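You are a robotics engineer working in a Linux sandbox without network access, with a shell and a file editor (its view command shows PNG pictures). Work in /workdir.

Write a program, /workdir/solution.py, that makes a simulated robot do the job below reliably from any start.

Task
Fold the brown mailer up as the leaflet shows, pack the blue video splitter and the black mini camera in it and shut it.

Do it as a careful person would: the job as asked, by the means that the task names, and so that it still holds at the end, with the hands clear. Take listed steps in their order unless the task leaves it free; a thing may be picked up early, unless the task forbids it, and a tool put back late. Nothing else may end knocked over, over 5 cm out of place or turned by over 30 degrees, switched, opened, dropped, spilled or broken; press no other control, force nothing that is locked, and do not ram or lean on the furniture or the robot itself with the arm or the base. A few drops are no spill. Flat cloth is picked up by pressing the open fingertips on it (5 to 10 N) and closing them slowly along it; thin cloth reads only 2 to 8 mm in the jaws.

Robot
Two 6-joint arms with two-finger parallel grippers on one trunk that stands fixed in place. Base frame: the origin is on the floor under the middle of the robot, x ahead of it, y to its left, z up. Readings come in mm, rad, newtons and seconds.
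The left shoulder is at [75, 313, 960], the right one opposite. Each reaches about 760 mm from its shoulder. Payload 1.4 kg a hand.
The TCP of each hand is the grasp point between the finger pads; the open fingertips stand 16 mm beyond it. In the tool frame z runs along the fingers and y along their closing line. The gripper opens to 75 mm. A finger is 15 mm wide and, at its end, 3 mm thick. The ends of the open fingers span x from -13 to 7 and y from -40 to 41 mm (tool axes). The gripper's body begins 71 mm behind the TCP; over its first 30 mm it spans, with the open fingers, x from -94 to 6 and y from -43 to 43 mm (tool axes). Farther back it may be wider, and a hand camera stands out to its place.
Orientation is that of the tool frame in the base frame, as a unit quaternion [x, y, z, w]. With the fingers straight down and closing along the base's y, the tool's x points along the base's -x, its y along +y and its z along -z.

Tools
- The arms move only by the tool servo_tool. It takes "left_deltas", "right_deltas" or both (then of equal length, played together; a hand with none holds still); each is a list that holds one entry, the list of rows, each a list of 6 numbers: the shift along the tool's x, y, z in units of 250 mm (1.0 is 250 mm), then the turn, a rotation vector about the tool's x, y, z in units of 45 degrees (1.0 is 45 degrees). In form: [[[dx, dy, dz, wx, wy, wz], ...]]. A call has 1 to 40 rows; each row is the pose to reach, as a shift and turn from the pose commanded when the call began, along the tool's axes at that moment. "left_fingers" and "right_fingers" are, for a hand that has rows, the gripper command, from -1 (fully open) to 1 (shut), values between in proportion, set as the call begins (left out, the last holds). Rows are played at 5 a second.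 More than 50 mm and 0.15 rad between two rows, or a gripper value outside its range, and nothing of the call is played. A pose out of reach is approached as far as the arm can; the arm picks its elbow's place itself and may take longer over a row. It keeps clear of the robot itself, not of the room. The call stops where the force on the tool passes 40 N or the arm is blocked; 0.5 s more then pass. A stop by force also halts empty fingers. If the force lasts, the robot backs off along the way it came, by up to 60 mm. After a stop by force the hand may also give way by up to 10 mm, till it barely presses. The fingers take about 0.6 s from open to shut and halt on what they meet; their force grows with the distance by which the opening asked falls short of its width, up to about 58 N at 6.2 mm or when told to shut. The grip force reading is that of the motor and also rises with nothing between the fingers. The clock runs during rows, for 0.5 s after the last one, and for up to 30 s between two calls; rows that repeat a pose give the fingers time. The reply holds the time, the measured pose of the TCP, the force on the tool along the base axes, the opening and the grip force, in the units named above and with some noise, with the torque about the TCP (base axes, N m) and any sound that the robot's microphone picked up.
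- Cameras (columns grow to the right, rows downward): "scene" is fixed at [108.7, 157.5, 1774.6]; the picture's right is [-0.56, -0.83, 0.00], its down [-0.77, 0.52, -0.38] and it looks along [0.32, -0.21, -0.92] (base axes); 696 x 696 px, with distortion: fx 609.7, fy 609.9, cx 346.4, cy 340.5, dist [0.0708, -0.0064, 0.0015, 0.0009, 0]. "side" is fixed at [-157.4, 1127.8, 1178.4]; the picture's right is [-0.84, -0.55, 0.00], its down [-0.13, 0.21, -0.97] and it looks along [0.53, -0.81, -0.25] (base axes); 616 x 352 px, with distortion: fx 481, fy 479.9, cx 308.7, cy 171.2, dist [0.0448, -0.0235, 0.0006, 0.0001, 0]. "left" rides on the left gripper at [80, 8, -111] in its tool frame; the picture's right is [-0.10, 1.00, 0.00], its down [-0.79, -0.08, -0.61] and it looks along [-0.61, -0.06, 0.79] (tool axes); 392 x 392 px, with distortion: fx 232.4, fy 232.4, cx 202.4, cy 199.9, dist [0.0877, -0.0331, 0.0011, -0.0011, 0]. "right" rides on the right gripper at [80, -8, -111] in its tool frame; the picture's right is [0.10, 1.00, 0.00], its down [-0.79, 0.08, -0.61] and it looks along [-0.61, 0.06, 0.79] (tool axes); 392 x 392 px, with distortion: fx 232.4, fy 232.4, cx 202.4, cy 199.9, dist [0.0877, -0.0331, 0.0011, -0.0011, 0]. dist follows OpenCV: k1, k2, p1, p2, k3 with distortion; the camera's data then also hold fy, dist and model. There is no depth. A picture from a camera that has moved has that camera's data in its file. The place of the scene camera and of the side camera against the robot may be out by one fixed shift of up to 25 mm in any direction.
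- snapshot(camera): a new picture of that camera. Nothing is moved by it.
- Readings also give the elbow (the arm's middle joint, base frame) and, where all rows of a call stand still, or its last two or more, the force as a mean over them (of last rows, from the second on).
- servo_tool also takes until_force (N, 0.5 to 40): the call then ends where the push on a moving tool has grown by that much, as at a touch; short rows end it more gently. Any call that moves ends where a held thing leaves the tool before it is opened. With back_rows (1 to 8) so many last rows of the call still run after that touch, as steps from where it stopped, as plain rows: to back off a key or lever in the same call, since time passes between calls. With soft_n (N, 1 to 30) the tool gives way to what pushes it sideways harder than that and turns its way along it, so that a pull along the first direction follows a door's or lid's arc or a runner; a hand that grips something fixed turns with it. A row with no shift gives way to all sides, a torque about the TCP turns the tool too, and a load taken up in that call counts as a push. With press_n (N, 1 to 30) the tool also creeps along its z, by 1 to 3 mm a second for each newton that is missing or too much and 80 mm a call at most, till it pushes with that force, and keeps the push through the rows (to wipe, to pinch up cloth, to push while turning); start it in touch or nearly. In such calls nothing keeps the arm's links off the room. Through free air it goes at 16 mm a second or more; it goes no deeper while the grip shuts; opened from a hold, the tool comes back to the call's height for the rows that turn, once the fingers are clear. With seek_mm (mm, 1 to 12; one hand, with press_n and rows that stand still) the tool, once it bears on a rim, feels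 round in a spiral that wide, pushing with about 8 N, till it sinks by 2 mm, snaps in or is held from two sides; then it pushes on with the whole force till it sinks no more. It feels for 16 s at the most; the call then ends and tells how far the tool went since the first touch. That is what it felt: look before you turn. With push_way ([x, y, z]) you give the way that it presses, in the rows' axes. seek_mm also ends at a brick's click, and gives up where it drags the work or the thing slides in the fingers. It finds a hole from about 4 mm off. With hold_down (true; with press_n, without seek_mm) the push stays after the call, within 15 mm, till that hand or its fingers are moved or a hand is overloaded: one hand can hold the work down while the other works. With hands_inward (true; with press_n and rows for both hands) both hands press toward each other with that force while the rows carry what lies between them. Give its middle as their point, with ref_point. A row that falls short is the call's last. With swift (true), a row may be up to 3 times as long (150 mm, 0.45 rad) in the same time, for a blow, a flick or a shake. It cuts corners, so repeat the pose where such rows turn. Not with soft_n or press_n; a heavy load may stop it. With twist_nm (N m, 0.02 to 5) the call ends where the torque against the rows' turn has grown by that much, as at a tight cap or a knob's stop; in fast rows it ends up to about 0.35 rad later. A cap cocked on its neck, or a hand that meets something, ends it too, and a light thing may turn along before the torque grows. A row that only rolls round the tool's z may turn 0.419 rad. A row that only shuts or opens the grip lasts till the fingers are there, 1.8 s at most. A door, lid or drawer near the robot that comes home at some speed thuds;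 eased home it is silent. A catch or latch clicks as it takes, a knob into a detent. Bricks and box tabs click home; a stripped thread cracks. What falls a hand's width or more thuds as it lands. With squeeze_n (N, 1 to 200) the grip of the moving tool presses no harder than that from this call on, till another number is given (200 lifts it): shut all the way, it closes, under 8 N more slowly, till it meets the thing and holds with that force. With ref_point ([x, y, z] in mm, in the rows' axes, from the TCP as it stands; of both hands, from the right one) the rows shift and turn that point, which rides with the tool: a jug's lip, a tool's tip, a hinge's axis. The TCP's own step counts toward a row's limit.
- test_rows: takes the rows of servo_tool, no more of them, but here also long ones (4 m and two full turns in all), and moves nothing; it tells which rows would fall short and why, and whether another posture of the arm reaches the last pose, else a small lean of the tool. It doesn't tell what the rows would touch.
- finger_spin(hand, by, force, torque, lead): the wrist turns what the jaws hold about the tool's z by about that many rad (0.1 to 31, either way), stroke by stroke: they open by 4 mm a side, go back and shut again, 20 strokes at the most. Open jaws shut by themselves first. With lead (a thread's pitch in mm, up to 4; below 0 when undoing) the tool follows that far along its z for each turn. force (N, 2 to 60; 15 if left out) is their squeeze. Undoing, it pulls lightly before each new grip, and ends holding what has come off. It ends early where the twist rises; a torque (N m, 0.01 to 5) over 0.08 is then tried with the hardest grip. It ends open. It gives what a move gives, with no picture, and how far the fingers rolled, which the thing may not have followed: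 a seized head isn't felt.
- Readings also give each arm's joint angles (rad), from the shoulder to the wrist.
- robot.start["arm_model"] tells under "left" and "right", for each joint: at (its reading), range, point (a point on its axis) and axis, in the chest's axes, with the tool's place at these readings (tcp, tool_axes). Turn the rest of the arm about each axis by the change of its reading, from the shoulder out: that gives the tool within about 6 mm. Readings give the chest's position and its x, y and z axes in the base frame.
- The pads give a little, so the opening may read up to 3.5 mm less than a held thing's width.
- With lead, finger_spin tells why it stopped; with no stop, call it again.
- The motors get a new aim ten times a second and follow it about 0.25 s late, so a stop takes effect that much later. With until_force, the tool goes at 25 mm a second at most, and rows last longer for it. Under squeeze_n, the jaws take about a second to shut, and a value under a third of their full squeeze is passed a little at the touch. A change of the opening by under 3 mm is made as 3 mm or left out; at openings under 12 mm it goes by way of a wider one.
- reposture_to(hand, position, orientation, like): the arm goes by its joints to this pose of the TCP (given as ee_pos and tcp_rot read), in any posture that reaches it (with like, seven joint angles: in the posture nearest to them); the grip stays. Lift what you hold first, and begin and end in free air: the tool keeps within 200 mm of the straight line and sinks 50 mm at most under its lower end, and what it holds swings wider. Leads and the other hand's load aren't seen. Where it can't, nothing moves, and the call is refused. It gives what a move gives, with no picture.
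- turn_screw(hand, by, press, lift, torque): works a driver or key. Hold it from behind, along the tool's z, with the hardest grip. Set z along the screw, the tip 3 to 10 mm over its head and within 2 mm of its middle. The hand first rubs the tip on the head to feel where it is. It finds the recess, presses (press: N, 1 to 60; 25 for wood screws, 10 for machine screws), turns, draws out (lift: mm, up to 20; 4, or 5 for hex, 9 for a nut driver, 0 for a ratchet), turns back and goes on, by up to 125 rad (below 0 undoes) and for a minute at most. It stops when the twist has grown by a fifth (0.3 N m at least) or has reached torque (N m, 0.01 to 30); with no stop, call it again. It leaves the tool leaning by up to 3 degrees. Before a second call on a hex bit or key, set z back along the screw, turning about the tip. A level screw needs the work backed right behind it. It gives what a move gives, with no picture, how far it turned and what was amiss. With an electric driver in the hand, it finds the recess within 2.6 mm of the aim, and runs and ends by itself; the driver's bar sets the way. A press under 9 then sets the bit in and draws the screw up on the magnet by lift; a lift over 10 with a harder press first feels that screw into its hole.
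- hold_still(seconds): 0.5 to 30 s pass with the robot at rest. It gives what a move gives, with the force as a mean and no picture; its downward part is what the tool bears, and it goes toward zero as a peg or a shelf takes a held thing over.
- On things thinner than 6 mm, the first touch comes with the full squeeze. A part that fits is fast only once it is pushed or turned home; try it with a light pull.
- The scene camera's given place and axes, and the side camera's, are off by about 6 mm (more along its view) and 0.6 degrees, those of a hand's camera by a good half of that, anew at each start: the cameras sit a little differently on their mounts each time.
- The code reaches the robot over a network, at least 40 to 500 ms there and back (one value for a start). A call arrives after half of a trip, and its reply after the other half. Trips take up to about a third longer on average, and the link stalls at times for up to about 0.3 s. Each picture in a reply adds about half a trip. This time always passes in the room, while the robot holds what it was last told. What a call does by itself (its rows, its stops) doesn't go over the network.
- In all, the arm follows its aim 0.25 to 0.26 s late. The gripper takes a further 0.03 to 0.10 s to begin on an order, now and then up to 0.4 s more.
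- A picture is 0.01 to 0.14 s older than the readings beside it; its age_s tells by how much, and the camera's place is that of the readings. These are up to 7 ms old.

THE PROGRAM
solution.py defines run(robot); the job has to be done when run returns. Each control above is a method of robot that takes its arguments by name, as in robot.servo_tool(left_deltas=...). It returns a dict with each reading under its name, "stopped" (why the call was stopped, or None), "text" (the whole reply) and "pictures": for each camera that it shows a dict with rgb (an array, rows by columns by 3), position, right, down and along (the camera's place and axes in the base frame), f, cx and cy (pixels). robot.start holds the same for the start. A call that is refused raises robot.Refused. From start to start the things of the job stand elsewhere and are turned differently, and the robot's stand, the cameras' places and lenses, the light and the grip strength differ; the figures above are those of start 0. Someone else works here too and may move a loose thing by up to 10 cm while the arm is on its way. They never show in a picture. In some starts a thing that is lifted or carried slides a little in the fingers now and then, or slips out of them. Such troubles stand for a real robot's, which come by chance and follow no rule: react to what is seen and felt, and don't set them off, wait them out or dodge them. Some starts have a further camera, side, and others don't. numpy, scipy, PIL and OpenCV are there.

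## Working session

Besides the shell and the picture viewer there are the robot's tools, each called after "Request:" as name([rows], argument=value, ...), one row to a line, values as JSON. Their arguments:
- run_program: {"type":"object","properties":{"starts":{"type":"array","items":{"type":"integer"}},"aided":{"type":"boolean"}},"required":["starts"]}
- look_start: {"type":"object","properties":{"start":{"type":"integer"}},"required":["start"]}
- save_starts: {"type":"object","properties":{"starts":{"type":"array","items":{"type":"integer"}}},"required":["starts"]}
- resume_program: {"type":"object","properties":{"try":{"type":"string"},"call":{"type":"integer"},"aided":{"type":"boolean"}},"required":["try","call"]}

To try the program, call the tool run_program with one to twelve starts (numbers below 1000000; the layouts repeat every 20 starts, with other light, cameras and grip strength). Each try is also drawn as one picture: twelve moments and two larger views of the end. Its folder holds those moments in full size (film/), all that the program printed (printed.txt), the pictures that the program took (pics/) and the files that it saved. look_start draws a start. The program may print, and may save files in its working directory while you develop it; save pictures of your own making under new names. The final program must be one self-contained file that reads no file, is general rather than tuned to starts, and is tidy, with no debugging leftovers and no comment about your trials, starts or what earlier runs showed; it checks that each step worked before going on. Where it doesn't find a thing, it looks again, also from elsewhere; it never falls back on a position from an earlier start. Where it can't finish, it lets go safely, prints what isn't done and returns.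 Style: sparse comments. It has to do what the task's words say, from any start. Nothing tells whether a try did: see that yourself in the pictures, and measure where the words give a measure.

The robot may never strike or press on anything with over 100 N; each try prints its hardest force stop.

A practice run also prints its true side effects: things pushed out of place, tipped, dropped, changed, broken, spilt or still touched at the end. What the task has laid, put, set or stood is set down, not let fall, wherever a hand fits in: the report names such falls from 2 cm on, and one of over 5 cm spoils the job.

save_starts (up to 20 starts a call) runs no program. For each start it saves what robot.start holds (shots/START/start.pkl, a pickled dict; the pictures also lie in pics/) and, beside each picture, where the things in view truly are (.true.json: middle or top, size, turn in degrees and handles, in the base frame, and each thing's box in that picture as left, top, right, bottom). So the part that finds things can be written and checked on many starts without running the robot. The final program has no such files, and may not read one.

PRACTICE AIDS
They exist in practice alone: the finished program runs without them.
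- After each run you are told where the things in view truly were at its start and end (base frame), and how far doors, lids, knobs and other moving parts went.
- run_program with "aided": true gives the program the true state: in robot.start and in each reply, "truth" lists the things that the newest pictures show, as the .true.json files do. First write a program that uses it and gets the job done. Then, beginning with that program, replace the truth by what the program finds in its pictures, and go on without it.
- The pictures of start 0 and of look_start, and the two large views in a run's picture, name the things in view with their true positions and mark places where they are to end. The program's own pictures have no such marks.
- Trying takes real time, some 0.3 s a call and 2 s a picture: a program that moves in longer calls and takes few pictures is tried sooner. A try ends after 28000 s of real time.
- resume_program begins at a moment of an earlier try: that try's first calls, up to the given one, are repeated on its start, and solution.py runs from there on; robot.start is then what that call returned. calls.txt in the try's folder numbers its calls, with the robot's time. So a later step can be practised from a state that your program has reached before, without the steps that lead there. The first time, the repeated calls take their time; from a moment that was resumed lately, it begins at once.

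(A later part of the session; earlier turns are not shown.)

```bash
cd /workdir/dev; cat p3_base.py p4_fold.py
```

```text
# ---------------------------------------------------------------- looking and moving in the mailer's frame

SIDE = {'left': -1, 'right': 1}
OTHER = {'left': 'right', 'right': 'left'}
NONE = np.zeros(3)
PARK = {h: vec(200, 470 * SIGN[h], 985) for h in HANDS}


def stance(h, yaw=0, front=0, out=0):
    """Hand orientation in the mailer's frame: its camera turned from the front outward, leaning to the front and outward."""
    s = SIDE[h]
    return ry(s * out) @ rx(front) @ rz(s * yaw - 90) @ np.diag([1., -1, -1])


def spoke(way, angle):
    return way * np.cos(np.radians(angle)) + Z * np.sin(np.radians(angle))


class Worker:
    def __init__(self, robot):
        self.body, self.belief = Body(robot), Belief()
        self.arm = self.body.arm

    def world(self, p, O, f=NONE, *own):
        origin, turn = self.belief.frame()
        return (origin + turn @ np.array(p, float), turn @ O, (np.reshape(f, (-1, 3)) @ turn.T).ravel(), *own)

    def local(self, p):
        origin, turn = self.belief.frame()
        return (p - origin) @ turn

    def tip(self, h):
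        return self.local(self.arm[h].tip)

    def aim(self, h):
        return self.local(self.arm[h].aim[0]), self.belief.frame()[1].T @ self.arm[h].aim[1]

    def go(self, ways, jaws=None, **options):
        return self.body.move({h: [self.world(*w) for w in way] for h, way in ways.items()}, jaws, **options)

    def lean(self, h, points, yaw=0, out=0, least=0):
        """The least lean to the front at which the hand reaches all these points."""
        margin = lambda front: min(ik(h, *self.world(p, stance(h, yaw, front, out))[:2])[1] for p in points)
        leans = range(least, 56, 4)
        return next((a for a in leans if margin(a) > .12), max(leans, key=margin))

    def up(self, h, z=100):
        p, O = self.aim(h)
        return [((p[0], p[1], max(z, p[2])), O)]

    def see(self, name, shift=0, turn=0, view=None):
        """Takes a picture and fits the mailer to it, allowing for this much shift and turn."""
        belief = self.belief
        view = view or View(self.body.look(name))
        q = self.arm[name].q if name in HANDS else None
        if name in HANDS:
            self.arm[name].anchor()
            belief.reset(slice(ERRORS[name].stop - 6, ERRORS[name].stop), 0, SLACK)
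        belief.stir(min(shift, 6) + .5, min(turn, 3) + .3)
        good = lambda fit: len(fit[2]) > max(40, .6 * len(fit[3]))
        fit = belief.match(view, name, q, belief.x)
        if not good(fit) or shift > 6:
            kept, spread = belief.x, belief.P.copy()
            belief.stir(8, 3)
            for guess in belief.sweep(view, name, q, max(shift, 40), max(turn, 14)):
                belief.x = guess
                fit = max(fit, belief.match(view, name, q, guess), key=lambda f: len(f[2]) - 8 * (f is not fit))
            belief.x, belief.P = kept, spread
        self.last = (view, name, q, fit)
        if good(fit):
            belief.x, belief.P = fit[:2]
            for h in HANDS:
                self.arm[h].correct(belief.x[ERRORS[h]])
        return good(fit)

    def check(self, h):
        """Looks from a hand before it touches the mailer, which must be about where it was."""
        before = self.belief.x[POSE].copy()
        if not (self.see(h, 3, 1) or self.see('scene', 110, 25)) or np.abs((self.belief.x[POSE] - before) * (1, 1, 2)).max() > 25:
            raise Upset

    def measure(self, name, panel, low, high):
        """The angle of a fold that may lie anywhere in this range."""
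        belief, view = self.belief, View(self.body.look(name))
        self.see(name, 5, 2, view)
        q = self.arm[name].q if name in HANDS else None
        angle, self.lead = belief.scan(view, name, q, belief.x, panel, np.arange(low, high + 1, 3.))
        belief.expect({panel: angle}, 3)
        if not self.see(name, view=view) and name in HANDS:
            self.see('scene', 110, 25)
            return self.measure('scene', panel, low, high)
        return belief.fold(panel)

    def survey(self):
        spot = lambda x, y: (vec(x, y, 1000), DOWN, NONE)
        self.body.move({h: [(PARK[h], DOWN, NONE)] for h in HANDS}, {h: 75 for h in HANDS}, rest=1)
        scene = View(self.body.look('scene'))
        for camera in ('scene', 'scene', 'left', 'right'):
            if camera in HANDS:
                self.body.move({h: [spot(235, 170 * SIGN[h])] for h in HANDS})
            self.belief.reset(POSE, (370, 0, -90), vec(30, 30, 5))
            if self.see(camera, 180, 60):
                break
        else:
            raise Failed('the mailer was not found')
        for h in HANDS:
            s = SIDE[h]
            self.body.move({h: [spot(250, 200 * SIGN[h])]})
            O = stance(h, 0, self.lean(h, [(85 * s, 15, 150)]), 0)
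            self.go({h: [((85 * s, 15, 150), O)]}, rest=1)
            view = View(self.body.look(h))
            self.belief.gauge(view, h, self.arm[h].q, self.arm[h].width)
            if not self.see(h, view=view):
                self.see('scene', 110, 25)
            if h == 'left':
                self.go({h: [((-150, 30, 150), stance(h, 0, 10, 5))]})
        self.edge = scene.table_end(*self.belief.camera(scene, 'scene', None, self.belief.x)) or self.belief.x[1] - 300
        return True

    def rise(self, *hands, z=110):
        low = [h for h in hands if self.aim(h)[0][2] < z - 30]
        if low:
            self.go({h: self.up(h, z) for h in low})

    def back_off(self, *hands):
        """Takes the load off these hands, frees what they pinch and draws them back."""
        for h in hands:
            self.arm[h].halt()
        loose = {h: max(self.arm[h].width + 8, 30) for h in hands if self.arm[h].width > 1 and not self.holds(h)}
        self.go({h: [self.aim(h)] for h in hands}, loose, rest=3)
        self.go({h: [(self.aim(h)[0] - 30 * self.aim(h)[1][:, 2], self.aim(h)[1])] for h in hands}, step=20)
        self.go({h: [(self.up(h, 120)[0][0] + 20 * Z, self.aim(h)[1])] for h in hands}, step=25, rest=1)

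    def insist(self, what, step, *hands, tries=4):
        """Repeats a step until it reports success."""
        upset = False
        for _ in range(tries):
            try:
                if upset:
                    self.back_off(*hands)
                upset = False
                if step():
                    return
            except Upset:
                upset = True
        raise Failed(what)

    def holds(self, h):
        return 15 < self.arm[h].width < 56 and self.arm[h].grip > 15

    def pinch(self, h, least=1):
        self.go({}, {h: 0}, rest=3)
        if not least < self.arm[h].width < least + 8:
            self.go({}, {h: 40}, rest=2)
            raise Upset

    def pressing(self, u, v, O, force):
        return [((u, v, 100), O), ((u, v, 22), O), ((u, v, 6), O, NONE, 8), ((u, v, 3), O, -force * Z, 8)]


# ---------------------------------------------------------------- folding

class Folder(Worker):
    def pry(self, h, hinge, way, length, O, force, lift, upto):
        """Lands an open finger beside a flat panel, leans its pad on the edge and raises it by friction."""
        outer = 16 * O[:, 1] * np.sign(O[:, 1] @ way)
        pad = lambda p, f=NONE, *own: (p - outer, O, np.r_[f, np.cross(outer, f)], *own)
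        hinge = hinge * (1, 1, 0)
        spot = hinge + way * (length + 6)
        self.go({h: [pad(spot + 35 * Z), pad(spot + 10 * Z, NONE, 15)]}, {h: 32}, rest=1)
        self.check(h)
        self.go({h: [pad(spot + 2 * Z, NONE, 5), pad(spot, -2 * Z, 5)]})
        hinge[2] = (self.tip(h) + outer)[2]
        for k in range(3):
            self.go({h: [pad(hinge + way * (length - 2), -(3 + k) * way - (2 - .5 * k) * Z, 3)]})
            reach = (self.tip(h) + outer - hinge) @ way
            if reach < length:
                break
        row = lambda a, share=1: pad(hinge + spoke(way, a) * (reach - 1), -force * spoke(way, a) + spoke(way, a + 90) * lift * share)
        start = np.degrees(15 / length)
        self.go({h: [pad(hinge + way * (reach - 1), -force * way - 2 * Z)] * 2 + [row(start * k, k) for k in (.25, .5, .75, 1)]})
        if np.linalg.norm(self.tip(h) + outer - hinge) > reach - 14:
            self.go({h: [row(a) for a in np.linspace(start, upto, 7)[1:]]}, step=10, rest=1)
        end = self.tip(h) + outer
        self.go({h: [pad(end - 4 * Z + 6 * way), pad(end + 20 * way), pad(end + 22 * way + 16 * Z)]}, step=12)

    def lift(self, h, hinge, way, length, O, force, lift, angles, width):
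        """Leans a pad on the edge of a panel that stands a little off the table, and raises it further."""
        outer = width / 2 * O[:, 1] * np.sign(O[:, 1] @ way)
        depth = min(length * spoke(way, angles[0])[2] - 3, 16)
        pad = lambda a, gap, f=NONE: (hinge + length * spoke(way, a) - depth * (Z + way * abs(O[2, 1])) + gap * way - outer,
                                      O, np.r_[f, np.cross(outer, f)])
        row = lambda a, share: pad(a, -1, -force * spoke(way, a) + spoke(way, a + 90) * lift * share)
        self.go({h: [(pad(angles[0], 14)[0] + 40 * Z, O), pad(angles[0], 14)]}, {h: width}, step=25)
        self.go({h: [pad(angles[0], 0), row(angles[0], 0)] + [row(a, 1) for a in np.linspace(*angles, 9)[1:]]}, step=10, rest=2)
        p = self.tip(h)
        self.go({h: [(p + 8 * way - 6 * Z, O), (p + 34 * way - 6 * Z, O), (p + 36 * way + 20 * Z, O)]}, step=15)

    def arc(self, hinge, way, length, angles, O, push, overlap=13):
        """Carries a raised panel round its crease: by its edge while it rises, by its face from there on."""
        def row(a):
            p = length * spoke(way, a) - overlap * Z + 4 * way if a < 90 else (length - overlap) * spoke(way, a) + 4 * spoke(way, a - 90)
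            along = max(a + 90, 150)
            return np.maximum(hinge + p, (-999, -999, 6)), O(a), push * spoke(way, along) / np.sin(np.radians(along - a))
        return [row(a) for a in angles]

    def back_ear(self, h):
        s, o, name = SIDE[h], OTHER[h], h + ' back ear'
        hinge, way = vec(105 * s, 82, CARD / 2), s * U
        front = self.lean(h, [(172 * s, 82, 90), (65 * s, 82, 90)], out=10, least=4)
        O = lambda a: stance(h, 0, front, np.interp(a, (90, 150), (15, 5)))
        hold = stance(o, 15, self.lean(o, [(-62 * s, 40, 100)], 15, 14), 14)
        pressing = self.pressing(-62 * s, 40, hold, 18)
        holding = np.linalg.norm(self.aim(o)[0] - pressing[-1][0]) < 12
        self.go({h: self.up(h) + [((150 * s, 82, 90), O(0))], o: pressing[-1:] if holding else self.up(o) * 3 + pressing}, {h: 0, o: 0})
        if self.belief.fold(name) < 14:
            self.pry(h, hinge, way, 54, O(0), 4.5, 1.8, 60)
            self.belief.expect({name: 24}, 10)
        a = self.measure(h, name, 0, 100)
        if a >= 14:
            rows = self.arc(hinge, way, 54, np.linspace(a, 170, 10), O, 2)
            start = rows[0][0] + 16 * way
            self.go({h: [(start + 30 * Z, O(a)), (start, O(a))] + rows + [((65 * s, 82, 7), O(170), -4 * Z)]}, {h: 0}, step=20, rest=4)
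            self.go({h: self.arc(hinge, way, 54, (150, 125, 100, 80), O, 0) + [((128 * s, 82, 85), O(0))]}, step=25)
            self.belief.expect({name: 92}, 6)
            return self.measure(h, name, 0, 120) > 76

    def ear_pose(self, h, wall, front):
        """The hand on a back ear, with the back wall at this angle."""
        O = stance(h, 0, front)
        return vec(105 * SIDE[h], 59, 1.5) + 52 * spoke(V, 46 + wall) + 10 * O[:, 2], O

    def ear_lean(self, h, wall, less=60):
        return self.lean(h, [self.ear_pose(h, wall, 0)[0] + Z * z for z in (0, 70)], least=int(max(wall - less, -12)))

    def find_back(self):
        """A back wall that was let go has sunk."""
        if self.belief.fold('back') > 48:
            self.belief.expect({'back': 38}, 10)
            self.measure('left', 'back', 0, 70)

    def take_ear(self, h):
        lean = self.ear_lean(h, self.belief.fold('back'))
        off = lambda d: (self.ear_pose(h, self.belief.fold('back'), lean)[0] - d * stance(h, 0, lean)[:, 2], stance(h, 0, lean))

        def take():
            self.rise(h)
            self.go({h: self.up(h, 110) + [off(80), off(42)]}, {h: 45}, rest=1)
            self.check(h)
            self.go({h: [off(0)]}, step=20)
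            self.pinch(h)
            return True
        self.insist('the back wall was not raised', take, h)
        return lean

    def leave_ear(self, h):
        p, O = self.aim(h)
        if self.arm[h].aim[2][2] < -4:
            self.go({h: [(p, O)]})
        self.go({h: [(p, O)]}, {h: 35}, rest=2)
        self.go({h: [(p - 40 * O[:, 2] + 10 * Z, O), (p - 50 * O[:, 2] + 35 * Z, rx(6) @ O)]})

    def raise_back(self, lean, goal, most):
        """Both hands turn the back wall upright by its ears, stroke by stroke, and carry the mailer to the goal."""
        wall, start = self.belief.fold('back'), self.belief.x[POSE].copy()
        pose = lambda h, more=0: self.ear_pose(h, wall + more, lean[h] + more)
        while wall < 89:
            gain, ways = min(92 - wall, 58 - max(lean.values())), {h: [] for h in HANDS}
            for k in np.linspace(.125, 1, 8):
                self.belief.x[POSE] = start + (goal - start) * np.clip((k - .25) / .75, 0, 1)
                for h in HANDS:
                    ways[h].append(self.world(*pose(h, gain * min(1, k * 1.15)), -2.5 * Z))
            wall, start, lean = wall + gain, goal, {h: a + gain for h, a in lean.items()}
            self.belief.expect({'back': wall}, 4)
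            self.body.move(ways, step=25, rest=2)
            for h in HANDS:
                if wall < 89 or lean[h] > most + 4:
                    self.go({h: [pose(h)]}, {h: 24}, rest=1)
                    lean[h] = self.ear_lean(h, wall, 60 if wall < 89 else wall - most)
                    self.go({h: [pose(h)]})
                    self.pinch(h)
        return lean

    def rock(self, way, edge, beyond, force, angle):
        """Both hands tilt the mailer over an edge of its base, so that the table bends the panel beyond that edge."""
        held, pivot = {h: self.aim(h) for h in HANDS}, edge * way

        def row(h, a, share):
            R, f = ex(np.cross(Z, way) * np.radians(a)), -force * share * Z
            p = pivot + R @ (held[h][0] - pivot)
            return p - (1.2 * way + abs(way[0]) * V) * a, R @ held[h][1], np.r_[f, np.cross((beyond * way - (p - pivot) * np.abs(way)), f)]
        angles = np.linspace(0, angle, 8)
        self.go({h: [row(h, a, min(a / 12, 1)) for a in angles] for h in HANDS}, rest=6)
        self.go({h: [row(h, a, .5) for a in angles[-2::-1]] for h in HANDS})

    def station(self):
        """Where both hands reach all round the mailer."""
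        return vec(400, max(np.interp(self.edge, (-372, -222), (-15, 100)), self.edge + 322), -90)

    def square_up(self):
        self.find_back()
        lean = self.raise_back({h: self.take_ear(h) for h in HANDS}, self.station(), 25)
        self.rock(-V, 59, 38, 3.5, 40)
        self.leave_ear('right')
        self.go({'left': [self.ear_pose('left', 92 - less, lean['left'] - less) for less in (12, 24, 34)]})
        self.belief.expect({'back': 58, 'front': 15}, 4)
        self.see('right', 12, 4) or self.see('scene', 60, 15)
        hold = stance('right', 90, 0, 25)
        self.go({'right': self.up('right', 120) + [((85, 10, 120), hold)] + self.pressing(52, 33, hold, 24)}, {'right': 31})
        self.leave_ear('left')
        self.belief.expect({'back': 43}, 6)
        return self.measure('left', 'back', 0, 70) > 25

    def front_wall(self):
        h, hinge = 'left', vec(-62, -59, CARD / 2)
        low = stance(h, 90, 14, 5)
        aside = [((-120, -50, 110), stance(h, 60, 6, 15))] if self.aim(h)[0][1] > -40 else []
        self.go({h: self.up(h, 110) + aside + [((-62, -115, 80), low)]}, {h: 40}, rest=1)
        a = self.measure(h, 'front', 0, 90)
        if a < 24:
            self.lift(h, hinge, -V, 68, low, 4.5, 4, (a, 72), 40)
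            self.belief.expect({'front': 30}, 10)
            a = self.measure(h, 'front', 0, 60)
        if a > 18:
            O = lambda a: stance(h, 90, np.interp(a, (25, 60, 90, 150), (10, 14, 14, 5)), np.interp(a, (20, 90), (10, 25)))
            rows = self.arc(hinge, -V, 68, np.linspace(a, 170, 12), O, 4.5)
            start = rows[0][0] - 14 * V
            self.go({h: [(start + 30 * Z, O(a)), (start, O(a))] + rows + [((-62, -8, 7), O(170), -8 * Z)]}, {h: 0}, step=20, rest=5)
            self.go({h: self.arc(hinge, -V, 68, (150, 125, 100, 80), O, 0) + [((-72, -85, 105), O(80))]}, step=25)
            self.belief.expect({'front': 92}, 6)
            return self.measure(h, 'front', 0, 120) > 76

    def pinch_front(self, h):
        O = stance(h, 90, 0, 25)
        grip = lambda z: (vec(72 * SIDE[h], -59, 1.5) + 40 * spoke(-V, self.belief.fold('front')) + z * Z, O)
        self.go({h: self.up(h, 110) + [grip(68), grip(42)]}, {h: 50}, rest=1)
        self.check(h)
        self.go({h: [grip(0)]}, step=25)
        self.pinch(h)
        self.go({h: [(*grip(0), -10 * Z)]})
        return True

    def leave_front(self, h):
        p, O = self.aim(h)
        self.go({h: [(p, O)]})
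        self.go({}, {h: 45}, rest=1)
        self.go({h: [(p + 70 * Z, O)]})

    def front_ear(self, h):
        s, name, O = SIDE[h], h + ' front ear', stance(h, 10, 8, 10)
        at = lambda out, back, z=44: ((s * (105 + out), -59 + back, z), O)
        self.rise(h)
        self.go({h: self.up(h, 115) + [at(38, -42, 115), at(38, -42, 80)]}, {h: 0})
        self.check(h)
        path = [at(38, -42), at(38, -15), at(30, 10), at(15, 27), at(0, 32), at(-20, 28), at(-34, 18)]
        self.go({h: path + [(*at(-39, 8), -3 * V)]}, step=20, rest=5)
        self.go({h: path[:3:-1] + [at(16, 32), at(22, 28, 110)]}, step=25)
        self.belief.expect({name: 92}, 6)
        return self.measure(h, name, 0, 120) > 76

    def front_ears(self):
        for h in HANDS:
            self.insist('the front wall was not held', lambda: self.pinch_front(h), h)
            if h == 'right':
                self.leave_front('left')
            self.insist('a front ear is not folded', lambda: self.front_ear(OTHER[h]), OTHER[h])
        return True

    def hold_back_wall(self):
        self.find_back()
        lean = {'left': self.take_ear('left')}
        if self.arm['right'].width < 10:
            self.leave_front('right')
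        lean['right'] = self.take_ear('right')
        self.raise_back(lean, self.station() + (10, 0, 0), 44)
        for h in HANDS:
            self.rock(SIDE[h] * U, 108.5, 30, 2, 38)
            self.belief.expect({h + ' outer': 14}, 4)
        self.go({'right': [(*self.aim('right'), -14 * Z)]})
        self.leave_ear('left')
        return True

    def side_wall(self, h):
        s = SIDE[h]
        way, foot = s * U, vec(108.5 * s, -12, CARD / 2)
        flat = stance(h, 0, 8, 12)
        self.go({h: self.up(h, 120) + [((200 * s, -22, 110), stance(h, 0, 25, 12)), ((215 * s, -22, 100), flat)]}, {h: 60}, rest=1)
        a = self.measure(h, h + ' outer', 0, 60)
        if a < 20:
            self.lift(h, foot, way, 141, flat, 2.2, 1.2, (a, 68), 60)
            self.belief.expect({h + ' outer': 30}, 6)
            self.belief.expect({h + ' top': 2, h + ' inner': 2}, 4)
            a = self.measure(h, h + ' outer', 0, 60)
        if a < 15:
            return False
        O = lambda a: stance(h, 0, np.interp(a, (20, 50), (30, 47)), np.interp(a, (50, 92), (12, 6)))
        rows = self.arc(foot + 44 * V, way, 141, np.linspace(a, 92, 8), O, 1.2, 17)
        start = rows[0][0] + 14 * way
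        self.go({h: [(start + 50 * Z - 20 * V, O(a)), (start + 25 * Z, O(a)), (start, O(a))] + rows}, {h: 0}, step=22)
        inner = lambda u, z, width, f=NONE: (vec((u + width / 2) * s, 34, z), stance(h, 0, 47), f)
        self.go({h: [inner(92, 110, 0, -2 * way), inner(82, 98, 0, -2 * way - Z)]}, step=12)
        self.go({h: [inner(78, 95, 60, -2 * way - Z)]}, {h: 60}, step=12, rest=1)
        self.go({h: [inner(77, 74, 60, -way - 4 * Z), inner(72, 55, 60, -4 * Z), inner(70, 38, 60, -3 * Z)]}, step=12)
        self.go({h: [inner(80, 33, 42, -Z)]}, {h: 42}, step=12, rest=1)
        home = self.body.clicks + 2
        for _ in range(3):
            self.go({h: [inner(105, 31, 0)]}, {h: 0}, step=8, rest=3)
            self.go({}, {h: 0}, rest=1, squeeze_n=6)
            for rows in ([inner(105, 26, 0, -12 * Z), inner(105, 18, 0, -16 * Z)], [inner(105, 16, 0, np.r_[-23 * Z, 460 * U])]):
                if self.body.clicks < home:
                    self.go({h: rows}, step=3, rest=3)
            self.go({h: [(self.tip(h) + 4 * Z, stance(h, 0, 47))]})
            self.go({h: [inner(105, 32, 0)]}, {h: 30}, squeeze_n=200, rest=1)
            if self.body.clicks >= home:
                break
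        else:
            raise Failed(f'lock the {h} wall')
        self.go({h: [self.side_pose(h)]}, step=20)
        self.belief.expect({h + name: 90 for name in (' outer', ' top', ' inner', ' front ear', ' back ear')}, 2)
        return True

    def side_pose(self, h, up=0):
        return vec(105 * SIDE[h], -8 - .3 * up, 50 + up), stance(h, 0, 42)

    def side_walls(self):
        self.insist('the left wall is not locked', lambda: self.side_wall('left'), 'left', tries=3)
        self.pinch('left', 5)
        self.go({'left': [(*self.side_pose('left'), -10 * Z)]})
        self.leave_ear('right')
        self.insist('the right wall is not locked', lambda: self.side_wall('right'), 'right', tries=3)
        self.go({'left': [self.side_pose('left')]})
        self.go({}, {'left': 30}, rest=1)
        self.go({h: [self.side_pose(h, 65)] for h in HANDS})
        self.belief.expect({'back': 90, 'front': 90}, 1)
        self.folded = True
        self.park(*HANDS)
        return True
```

```bash
cd /workdir/dev; cat p6_lid.py p7_job.py dbg.py m8.py
```

```text
# ---------------------------------------------------------------- shutting

HINGE = vec(0, 59, 69.5)
LID, SPAN = 114.3, 68


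class Closer(Packer):
    def on_wing(self, h, lid, wing, point):
        """A point given from a wing's crease (out, behind, along), and the wing's turn."""
        s = SIDE[h]
        turn = rx(lid) @ rz(-s * wing)
        return HINGE + 97 * s * U + turn @ (vec(*point) * (s, 1, 1)), turn

    def wing_pose(self, h, wing, back=0):
        p, turn = self.on_wing(h, self.belief.fold('lid'), wing, (36, 0, 72))
        O = turn @ stance(h, 90, 0, 43)
        return p - back * O[:, 2], O

    def crease_wings(self):
        rest = {h: self.belief.fold(h + ' wing') for h in HANDS}
        for h in HANDS:
            self.route(h, *self.world(*self.wing_pose(h, rest[h], 60))[:2], 50)
            self.check(h)
            self.go({h: [self.wing_pose(h, rest[h], 40), self.wing_pose(h, rest[h])]}, step=20)
            self.pinch(h)
        self.go({h: [self.wing_pose(h, w) for w in np.linspace(rest[h], 55, 4)] for h in HANDS})
        for h in HANDS:
            self.go({h: [self.wing_pose(h, w) for w in (70, 85, 103)]}, rest=2)
            self.go({h: [self.wing_pose(h, w) for w in (80, 55)]})
        self.go({}, {h: 18 for h in HANDS}, rest=1)
        self.go({h: [self.wing_pose(h, 52, 60)] for h in HANDS})
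        self.belief.expect({h + ' wing': 50 for h in HANDS}, 6)
        return min(self.measure(h, h + ' wing', 0, 80) for h in HANDS) > 38

    def flap_pose(self, lid, flap, back=0, push=0):
        O = rx(lid + flap) @ stance('left', 90, 0, 40)
        p = HINGE + rx(lid) @ (LID * Z) + rx(lid + flap) @ (-52, 0, 33)
        return p - back * O[:, 2], O, push * rx(lid) @ V

    def crease_flap(self):
        h, o = 'left', 'right'
        self.route(o, *self.world(*self.side_pose(o, 55))[:2], 45)
        self.check(o)
        self.go({o: [self.side_pose(o, 35), self.side_pose(o)]}, step=20)
        self.pinch(o, 5)
        self.go({o: [(*self.side_pose(o), -8 * Z)]})
        lid, flap = self.belief.fold('lid'), self.belief.fold('flap')
        self.route(h, *self.world(*self.flap_pose(lid, flap, 65))[:2], 50)
        self.go({h: [self.flap_pose(lid, flap, 45), self.flap_pose(lid, flap)]}, step=20)
        self.pinch(h)
        rolls = (0, 20, 0, 2), (-4, 40, 0, 3), (-12, 60, 0, 4), (-20, 80, 0, 4), (-28, 100, 0, 4), (-33, 113, 0, 4)
        self.go({h: [self.flap_pose(*roll) for roll in rolls if roll[1] > flap]}, rest=2)
        self.go({h: [self.flap_pose(*angles) for angles in ((-20, 85), (-8, 62), (0, 54))], o: [self.side_pose(o)]})
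        self.go({}, {h: 22, o: 35}, rest=1)
        self.go({h: [self.flap_pose(0, 54, 60)], o: [self.side_pose(o, 55)]})
        self.belief.expect({'flap': 52, 'lid': 0}, 5)
        return self.measure(o, 'flap', 0, 80) > 40

    def astride_wing(self, h, lid, wing, height, behind=0, push=NONE):
        """A hand with one fingertip on the wing's outer face and the other behind the lid."""
        s, O = SIDE[h], stance(h, -42, 10, 17) @ ry(.5 * max(lid, 0))
        across = SPAN * O[:, 1] * np.sign(O[1, 1])
        depth = across[1] - behind - np.interp(lid, (0, 25), (6, 2))
        outer = vec(s * (98.5 + depth / np.tan(np.radians(wing))), -depth, height)
        return HINGE + rx(lid) @ (outer + across / 2 - 7 * O[:, 0]), rx(lid) @ O, rx(lid) @ (vec(*push) * (-s, -1, -1))

    def tuck_wings(self):
        lid = self.belief.fold('lid')
        for h in HANDS:
            p, O, _ = self.astride_wing(h, lid, 36, 86, 9)
            self.go({h: [(p + (25 * SIDE[h], -40, 70), stance(h, 20, 15, 25)), (p + 50 * Z, O)]}, {h: SPAN})
        self.go({h: [self.astride_wing(h, lid, 36, 86, 9)] for h in HANDS}, step=15)
        for rows in (((50, 86, 9), (70, 83, 9, (1.4, 0, .5))), ((85, 80, 8, (2.4, 0, 1)), (100, 77, 7, (3.4, 0, 1.5)))):
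            self.go({h: [self.astride_wing(h, lid, *row) for row in rows] for h in HANDS}, step=8, rest=1)
        for rows in (((lid, 73), (6, 70), (14, 68)), ((22, 68), (30, 69)), ((40, 72), (50, 75))):
            self.go({h: [self.astride_wing(h, a, 100, height, 0, (3.2, 1.2, 2)) for a, height in rows] for h in HANDS}, step=8, rest=1)
        away = {h: self.astride_wing(h, 50, 95, 75) for h in HANDS}
        self.go({h: [(p + (14 * SIDE[h], 6, 14), O), (p + (55 * SIDE[h], 10, 75), O)] for h, (p, O, _) in away.items()}, step=20)
        self.belief.expect({h + ' wing': 80 for h in HANDS}, 5)
        self.belief.expect({'lid': 22}, 5)
        self.see('scene', 40, 10)
        return min(self.measure(h, h + ' wing', 35, 100) for h in HANDS) > 70

    def cage(self, lid, height, lean, forward=0, down=0):
        """The left hand with one fingertip behind the lid and the other ahead of it, over the flap."""
        return HINGE + rx(lid) @ (0, 1.5, height) - rx(lean) @ (0, 26, 0), stance('left', 90, lean, 14), vec(0, -forward, -down)

    def tuck_flap(self):
        h, lid = 'left', self.belief.fold('lid')
        p, O, _ = self.cage(lid - 3, 104, 12)
        p = p + 52 * Z
        self.go({'right': [((230, -40, 150), stance('right', 30, 10, 10))], h: [(p + (-90, -10, 5), stance(h, 60, 10, 15)), (p, O)]}, {h: 52}, rest=1)
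        for rows in (((lid - 3, 104, 12, 0, 1), (lid + 3, 96, 12, 0, 2)), ((30, 86, 14, 0, 3), (38, 76, 14, 0, 4)), ((46, 68, 14, 0, 4),), ((56, 63, 14, 0, 4),),
                     ((66, 62, 12, 0, 4),), ((76, 66, 8, 0, 5),), ((88, 70, -3, 0, 8),)):
            self.go({h: [self.cage(*row) for row in rows]}, step=7, rest=1)
        p, O, _ = self.cage(88, 70, -3)
        self.go({h: [(p + (0, -4, 12), O), (p + (0, -4, 70), O)]}, step=20)
        self.belief.expect({'lid': 89, 'flap': 90, 'left wing': 89, 'right wing': 89}, 3)

    def shut(self):
        self.tuck_flap()
        self.measure('left', 'lid', 20, 95)
        self.park(*HANDS)
        if self.measure('scene', 'lid', 20, 95) < 82:
            raise Failed('shut the lid')
        return True

    def press_lid(self):
        h, O = 'left', stance('left', 90, 10, 10)
        at = lambda lid, force=0, over=3: (HINGE + rx(lid) @ (0, over, 95), O, -force * Z)
        self.go({h: [at(90, 0, 60), at(90, 0, 20), at(90, 4), at(91, 12)]}, {h: 0}, step=12, rest=4)
        self.go({h: [at(90, 0, 15), at(90, 0, 90)]}, step=20)
        self.body.wait(3)


class Job(Closer):
    def steps(self):
        """What is achieved, how, the hands that draw back after an upset, and the number of tries."""
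        return [('find the mailer', self.survey, HANDS, 2),
                ('move ' + CAMERA.name + ' clear', lambda: self.clear_way(CAMERA), ['left'], 7),
                ('move ' + SPLITTER.name + ' clear', lambda: self.clear_way(SPLITTER), ['right'], 7),
                ('fold the right back ear', lambda: self.back_ear('right'), HANDS, 5),
                ('fold the left back ear', lambda: self.back_ear('left'), HANDS, 5),
                ('raise the back wall', self.square_up, HANDS, 3),
                ('raise the front wall', self.front_wall, ['left'], 5),
                ('fold the front ears', self.front_ears, HANDS, 1),
                ('hold the back wall upright', self.hold_back_wall, HANDS, 3),
                ('lock the side walls', self.side_walls, HANDS, 1),
                ('pack ' + SPLITTER.name, lambda: self.pack(SPLITTER), ['right'], 7),
                ('pack ' + CAMERA.name, lambda: self.pack(CAMERA), ['left'], 7),
                ('fold the wings', self.crease_wings, HANDS, 3),
                ('fold the flap', self.crease_flap, HANDS, 3),
                ('tuck the wings in', self.tuck_wings, HANDS, 3),
                ('shut the lid', self.shut, ['left'], 3)]

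    def let_go(self):
        self.back_off(*HANDS)
        for h in HANDS:
            if self.holds(h):
                self.set_aside(h, self.world((230 * SIDE[h], 125 * (not self.folded), 0), DOWN)[0], self.belief.x[2])
        self.park(*HANDS)

    def work(self):
        steps = self.steps()
        try:
            while steps:
                what, step, hands, tries = steps[0]
                self.insist(what, step, *hands, tries=tries)
                steps.pop(0)
            print('The mailer is packed and shut.')
        except (Failed, self.body.robot.Refused) as error:
            print(f'Stopped at: {error}. Not done:', ', '.join(step[0] for step in steps))
            with suppress(Upset, self.body.robot.Refused):
                self.let_go()


def run(robot):
    Job(robot).work()
import os,time,pickle,sys
np.set_printoptions(precision=0, suppress=True, linewidth=200)
def log(*a):
    with open('log.txt','a') as f: print(*a,file=f)
def startno():
    import re
    return int(re.search(r'start(\d+)',os.getcwd()).group(1))
def variant(): return startno()//20
REC=[]; T0=time.time(); JOB=[]; CALLS=[0]
def things(r):
    t=r.get('truth',[]); return t['things'] if isinstance(t,dict) else t
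def angles(r):
    return ' '.join(sorted(f"{''.join(w[0] for w in t['name'].split()[2:])}={t['now']:.0f}" for t in things(r) if 'mailer' in t['name'] and 'now' in t and (abs(t['now'])>2.5 or t['name'].endswith(' lid'))))+' '+' '.join(f"@{t['centre'][0]:.0f},{t['centre'][1]:.0f},{t['yaw']:.0f}"+(f" tilt {t['tilt']}" if t.get('tilt') else '') for t in things(r) if t['name']=='brown mailer')
def v3(a): return ','.join('%.0f'%x for x in a)
class Spy:
    def __init__(s,r): s.r=r; s.start=r.start; s.Refused=r.Refused
    def __getattr__(s,n):
        f=getattr(s.r,n)
        def g(**k):
            r=f(**k); CALLS[0]+=1
            REC.append(dict(n=CALLS[0],call=n,args={a:b for a,b in k.items() if 'deltas' not in a},r={a:b for a,b in r.items() if a!='pictures'},wall=time.time()-T0,
                 frame=JOB[0].belief.frame() if JOB else None,belief=(JOB[0].belief.x.copy(),JOB[0].belief.P.copy(),dict(JOB[0].belief.mount)) if JOB and n=='snapshot' else None))
            if r.get('text'):
                extra=[l for l in r['text'].split('\n') if l and not l.startswith(('left_','right_','chest','time_s','left joints','right joints','stops so far','picture'))]
                if extra and n!='snapshot': log('   TEXT',[e[:150] for e in extra])
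            return r
        return g
def where():
    f=sys._getframe(2)
    while f.f_code.co_name in('go','move','_m','wait','_w','<lambda>','<dictcomp>','pinch'): f=f.f_back
    return f.f_code.co_name[:10]+':'+str(f.f_lineno-f.f_code.co_firstlineno)
def line(b,hands):
    J=JOB[0]; o=[]
    for h in hands:
        A=b.arm[h]; T=J.belief.frame()[1]; o.append(f"{h[0].upper()} {v3(J.tip(h))} e{v3(T.T@(A.tip-A.aim[0]))} F{v3(T.T@A.force)} w{A.width:.0f}/{b.reply[h+'_grasp_force']:.0f}")
    return f"#{CALLS[0]} {b.reply['time_s']:.0f}s "+' | '.join(o)+' '+angles(b.reply)
_move=Body.move
def _m(self,ways,jaws=None,**k):
    try: _move(self,ways,jaws,**k)
    finally: log(where(),line(self,[h for h in HANDS if h in ways or h in (jaws or {})]))
Body.move=_m
_wait=Body.wait
def _w(self,s):
    _wait(self,s); log('wait',line(self,[]))
Body.wait=_w
def mark(job,name):
    st=dict(calls=CALLS[0],job={k:v for k,v in job.__dict__.items() if k not in('body','arm','last','belief','staged')},belief=dict(job.belief.__dict__),arms={h:dict(a.__dict__) for h,a in job.arm.items()})
    pickle.dump(st,open(f'state_{name}.pkl','wb')); pickle.dump(REC,open('log.pkl','wb'))
    log('==',name,'call',CALLS[0],'wall %.0f'%(time.time()-T0))
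def restore(job,path):
    st=pickle.load(open(path,'rb')); CALLS[0]=st['calls']; job.__dict__.update(st['job']); job.belief.__dict__.update(st['belief'])
    for h,a in st['arms'].items(): job.arm[h].__dict__.update(a)
def short(n): return ''.join(w[0] for w in n.split())
TRUE={'front wall':'front','back wall':'back','tuck flap':'flap','lid':'lid'}
for _h in HANDS: TRUE.update({_h+' front ear':_h+' front ear',_h+' back ear':_h+' back ear',_h+' lid wing':_h+' wing',_h+' outer wall':_h+' outer',_h+' wall top':_h+' top',_h+' inner wall':_h+' inner'})
def true_folds(r): return {TRUE[t['name'][13:]]:t['now'] for t in things(r) if t['name'][13:] in TRUE and 'mailer' in t['name'] and 'now' in t}
KNOWN={}
def ang(j,key): return true_folds(j.body.reply).get(key,float('nan'))
CHEAT=[False]
_see=Worker.see
def _s(self,name,*a,**k):
    if 'dry' in os.getcwd(): return True
    if CHEAT[0]: self.belief.expect(true_folds(self.body.reply),1.5)
    x0=self.belief.x.copy(); ok=_see(self,name,*a,**k); view,name,q,fit=self.last; x=self.belief.x
    log('  see',name,'OK' if ok else 'BAD',len(fit[2]),len(fit[3]),'pose %.1f,%.1f,%.1f'%tuple(x[:3]),'moved %.1f,%.1f,%.1f'%tuple((x-x0)[:3]),' '.join('%s=%.0f'%(short(n),f) for n,f in zip(NAMES,x[FOLDS]) if abs(f)>2.5))
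    im=np.clip(view.rgb,0,255).astype(np.uint8); e=view.edges(fit[0][FOLDS],*self.belief.relative(view,name,q,fit[0])); F=set(fit[2]); O=set(fit[3])
    for i,p in zip(e.number,e.pixels): cv2.circle(im,tuple(np.round(p).astype(int)),1,(0,255,0) if i in F else (255,0,0) if i in O else (0,0,255),-1)
    cv2.imwrite(f'fit{CALLS[0]:03d}_{name}.png',im[...,::-1])
    return ok
Worker.see=_s
_meas=Worker.measure
def _me(self,name,panel,*a):
    if 'dry' in os.getcwd(): self.lead=9; return self.belief.fold(panel)
    c=CHEAT[0]; CHEAT[0]=False; r=_meas(self,name,panel,*a); CHEAT[0]=c; t=ang(self,panel)
    log('  MEASURE',name,panel,'%.0f true %.0f lead %.1f'%(r,t,self.lead))
    if c and t==t: self.belief.expect({panel:t},1.5); return t
    return r
Worker.measure=_me
_bo=Worker.back_off
def _b(self,*h): log('  UPSET',h); _bo(self,*h)
Worker.back_off=_b
CHEAT[0]=False
SHY={0:578,1:478,2:578,3:528,4:528,5:528,6:478,7:528,8:528,9:428,10:578,11:428,12:578,13:428,14:578,15:528,16:528,17:528,18:478,19:528}
DRY='dry' in os.getcwd()
_spot=Packer.spot; _find=find; SC=[]
def find(*a):
    SC[:]=list(_find(*a)); return list(SC)
def _sp(self,name,thing,boxed=False):
    x=None if DRY else _spot(self,name,thing,boxed)
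    t=[t for t in things(self.body.robot.start if DRY else REC[-1]['r']) if t['name'].endswith(thing.name[4:])]
    if DRY:
        x=self.__dict__.setdefault('staged',{}).setdefault(thing.name,vec(*t[0]['centre'][:2],t[0]['yaw']))
        return None if boxed and abs(self.local(np.r_[x[:2],740])[0])>95 else x
    log('  SPOT',name,thing.name,'boxed'*boxed,None if x is None else v3(x),' '.join('%.2f'%s for s in sorted((c[0] for c in SC),reverse=True)[:4]),'true',[(v3(t['centre']),t['yaw'],t['tilt']) for t in t],'local',None if x is None else v3(self.local(np.r_[x[:2],740])))
    return x
Packer.spot=_sp
_cg=Packer.choose_grip
def _c(self,thing,place,*a):
    g=_cg(self,thing,place,*a); log('  GRIP room,az,pitch,roll,jaws',v3(g))
    if DRY: print('   grip',thing.name,v3(place),'->',v3(g))
    return g
Packer.choose_grip=_c
if DRY:
    Worker.holds=lambda s,h:s.__dict__.get('has')==h
    _pk=Packer.pick
    def _p(s,thing,*a):
        s.has=thing.hand; s.thing=thing.name; return _pk(s,thing,*a)
    Packer.pick=_p
    _put=Packer.put
    def _pt(s,h,foot,O,c):
        R=s.belief.frame()[1]@O; s.staged[s.thing]=np.r_[s.world(foot,DOWN)[0][:2],np.degrees(np.arctan2(R[1,1],R[0,1]))+90]; r=_put(s,h,foot,O,c); s.has=None; return r
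    Packer.put=_pt
    Worker.pinch=lambda s,h,least=1:s.go({},{h:0},rest=3)
    View.table_end=lambda *a:SHY[startno()%20]-800
    _mv=Body.move
    def _mm(s,w,j=None,**k):
        _mv(s,w,j,**k); s.clicks+=any(a.aim[2][2]<-15.5 and a.aim[2][2]>-16.5 for a in s.arm.values())*0+any(a.aim[2][2]<-22.5 and a.aim[2][2]>-23.5 for a in s.arm.values())*2
        for h,a in s.arm.items():
            if JOB[0].__dict__.get('has')==h: a.width=42
    Body.move=_mm
STAGES='survey clearC clearS earR earL square front fears hold sides splitter camera wings flap tuckw shut'.split()
_steps=Job.steps
def _st(job):
    def wrap(name,f):
        def g():
            if name not in job.marked: job.marked.append(name); mark(job,name)
            else: log('  AGAIN',name)
            r=f()
            if name=='survey': log('  EDGE',job.edge,SHY[startno()%20]-786)
            return r
        return g
    job.marked=[]; out=[(w,wrap(n,f),*r) for n,(w,f,*r) in zip(STAGES,_steps(job))]
    return out[STAGES.index(RESUME[1]) if RESUME and not DRY else 0:STAGES.index(UNTIL)+1]
Job.steps=_st
_lg=Job.let_go
def _l(job): log('FAILED'); mark(job,'fail'); _lg(job)
Job.let_go=_l
RESUME=None
UNTIL='shut'
def run(robot):
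    job=Job(Spy(robot)); JOB.append(job)
    if RESUME and not DRY: restore(job,f'/workdir/runs/{RESUME[0]}/state_{RESUME[1]}.pkl')
    try: job.work()
    finally: mark(job,'end')
```

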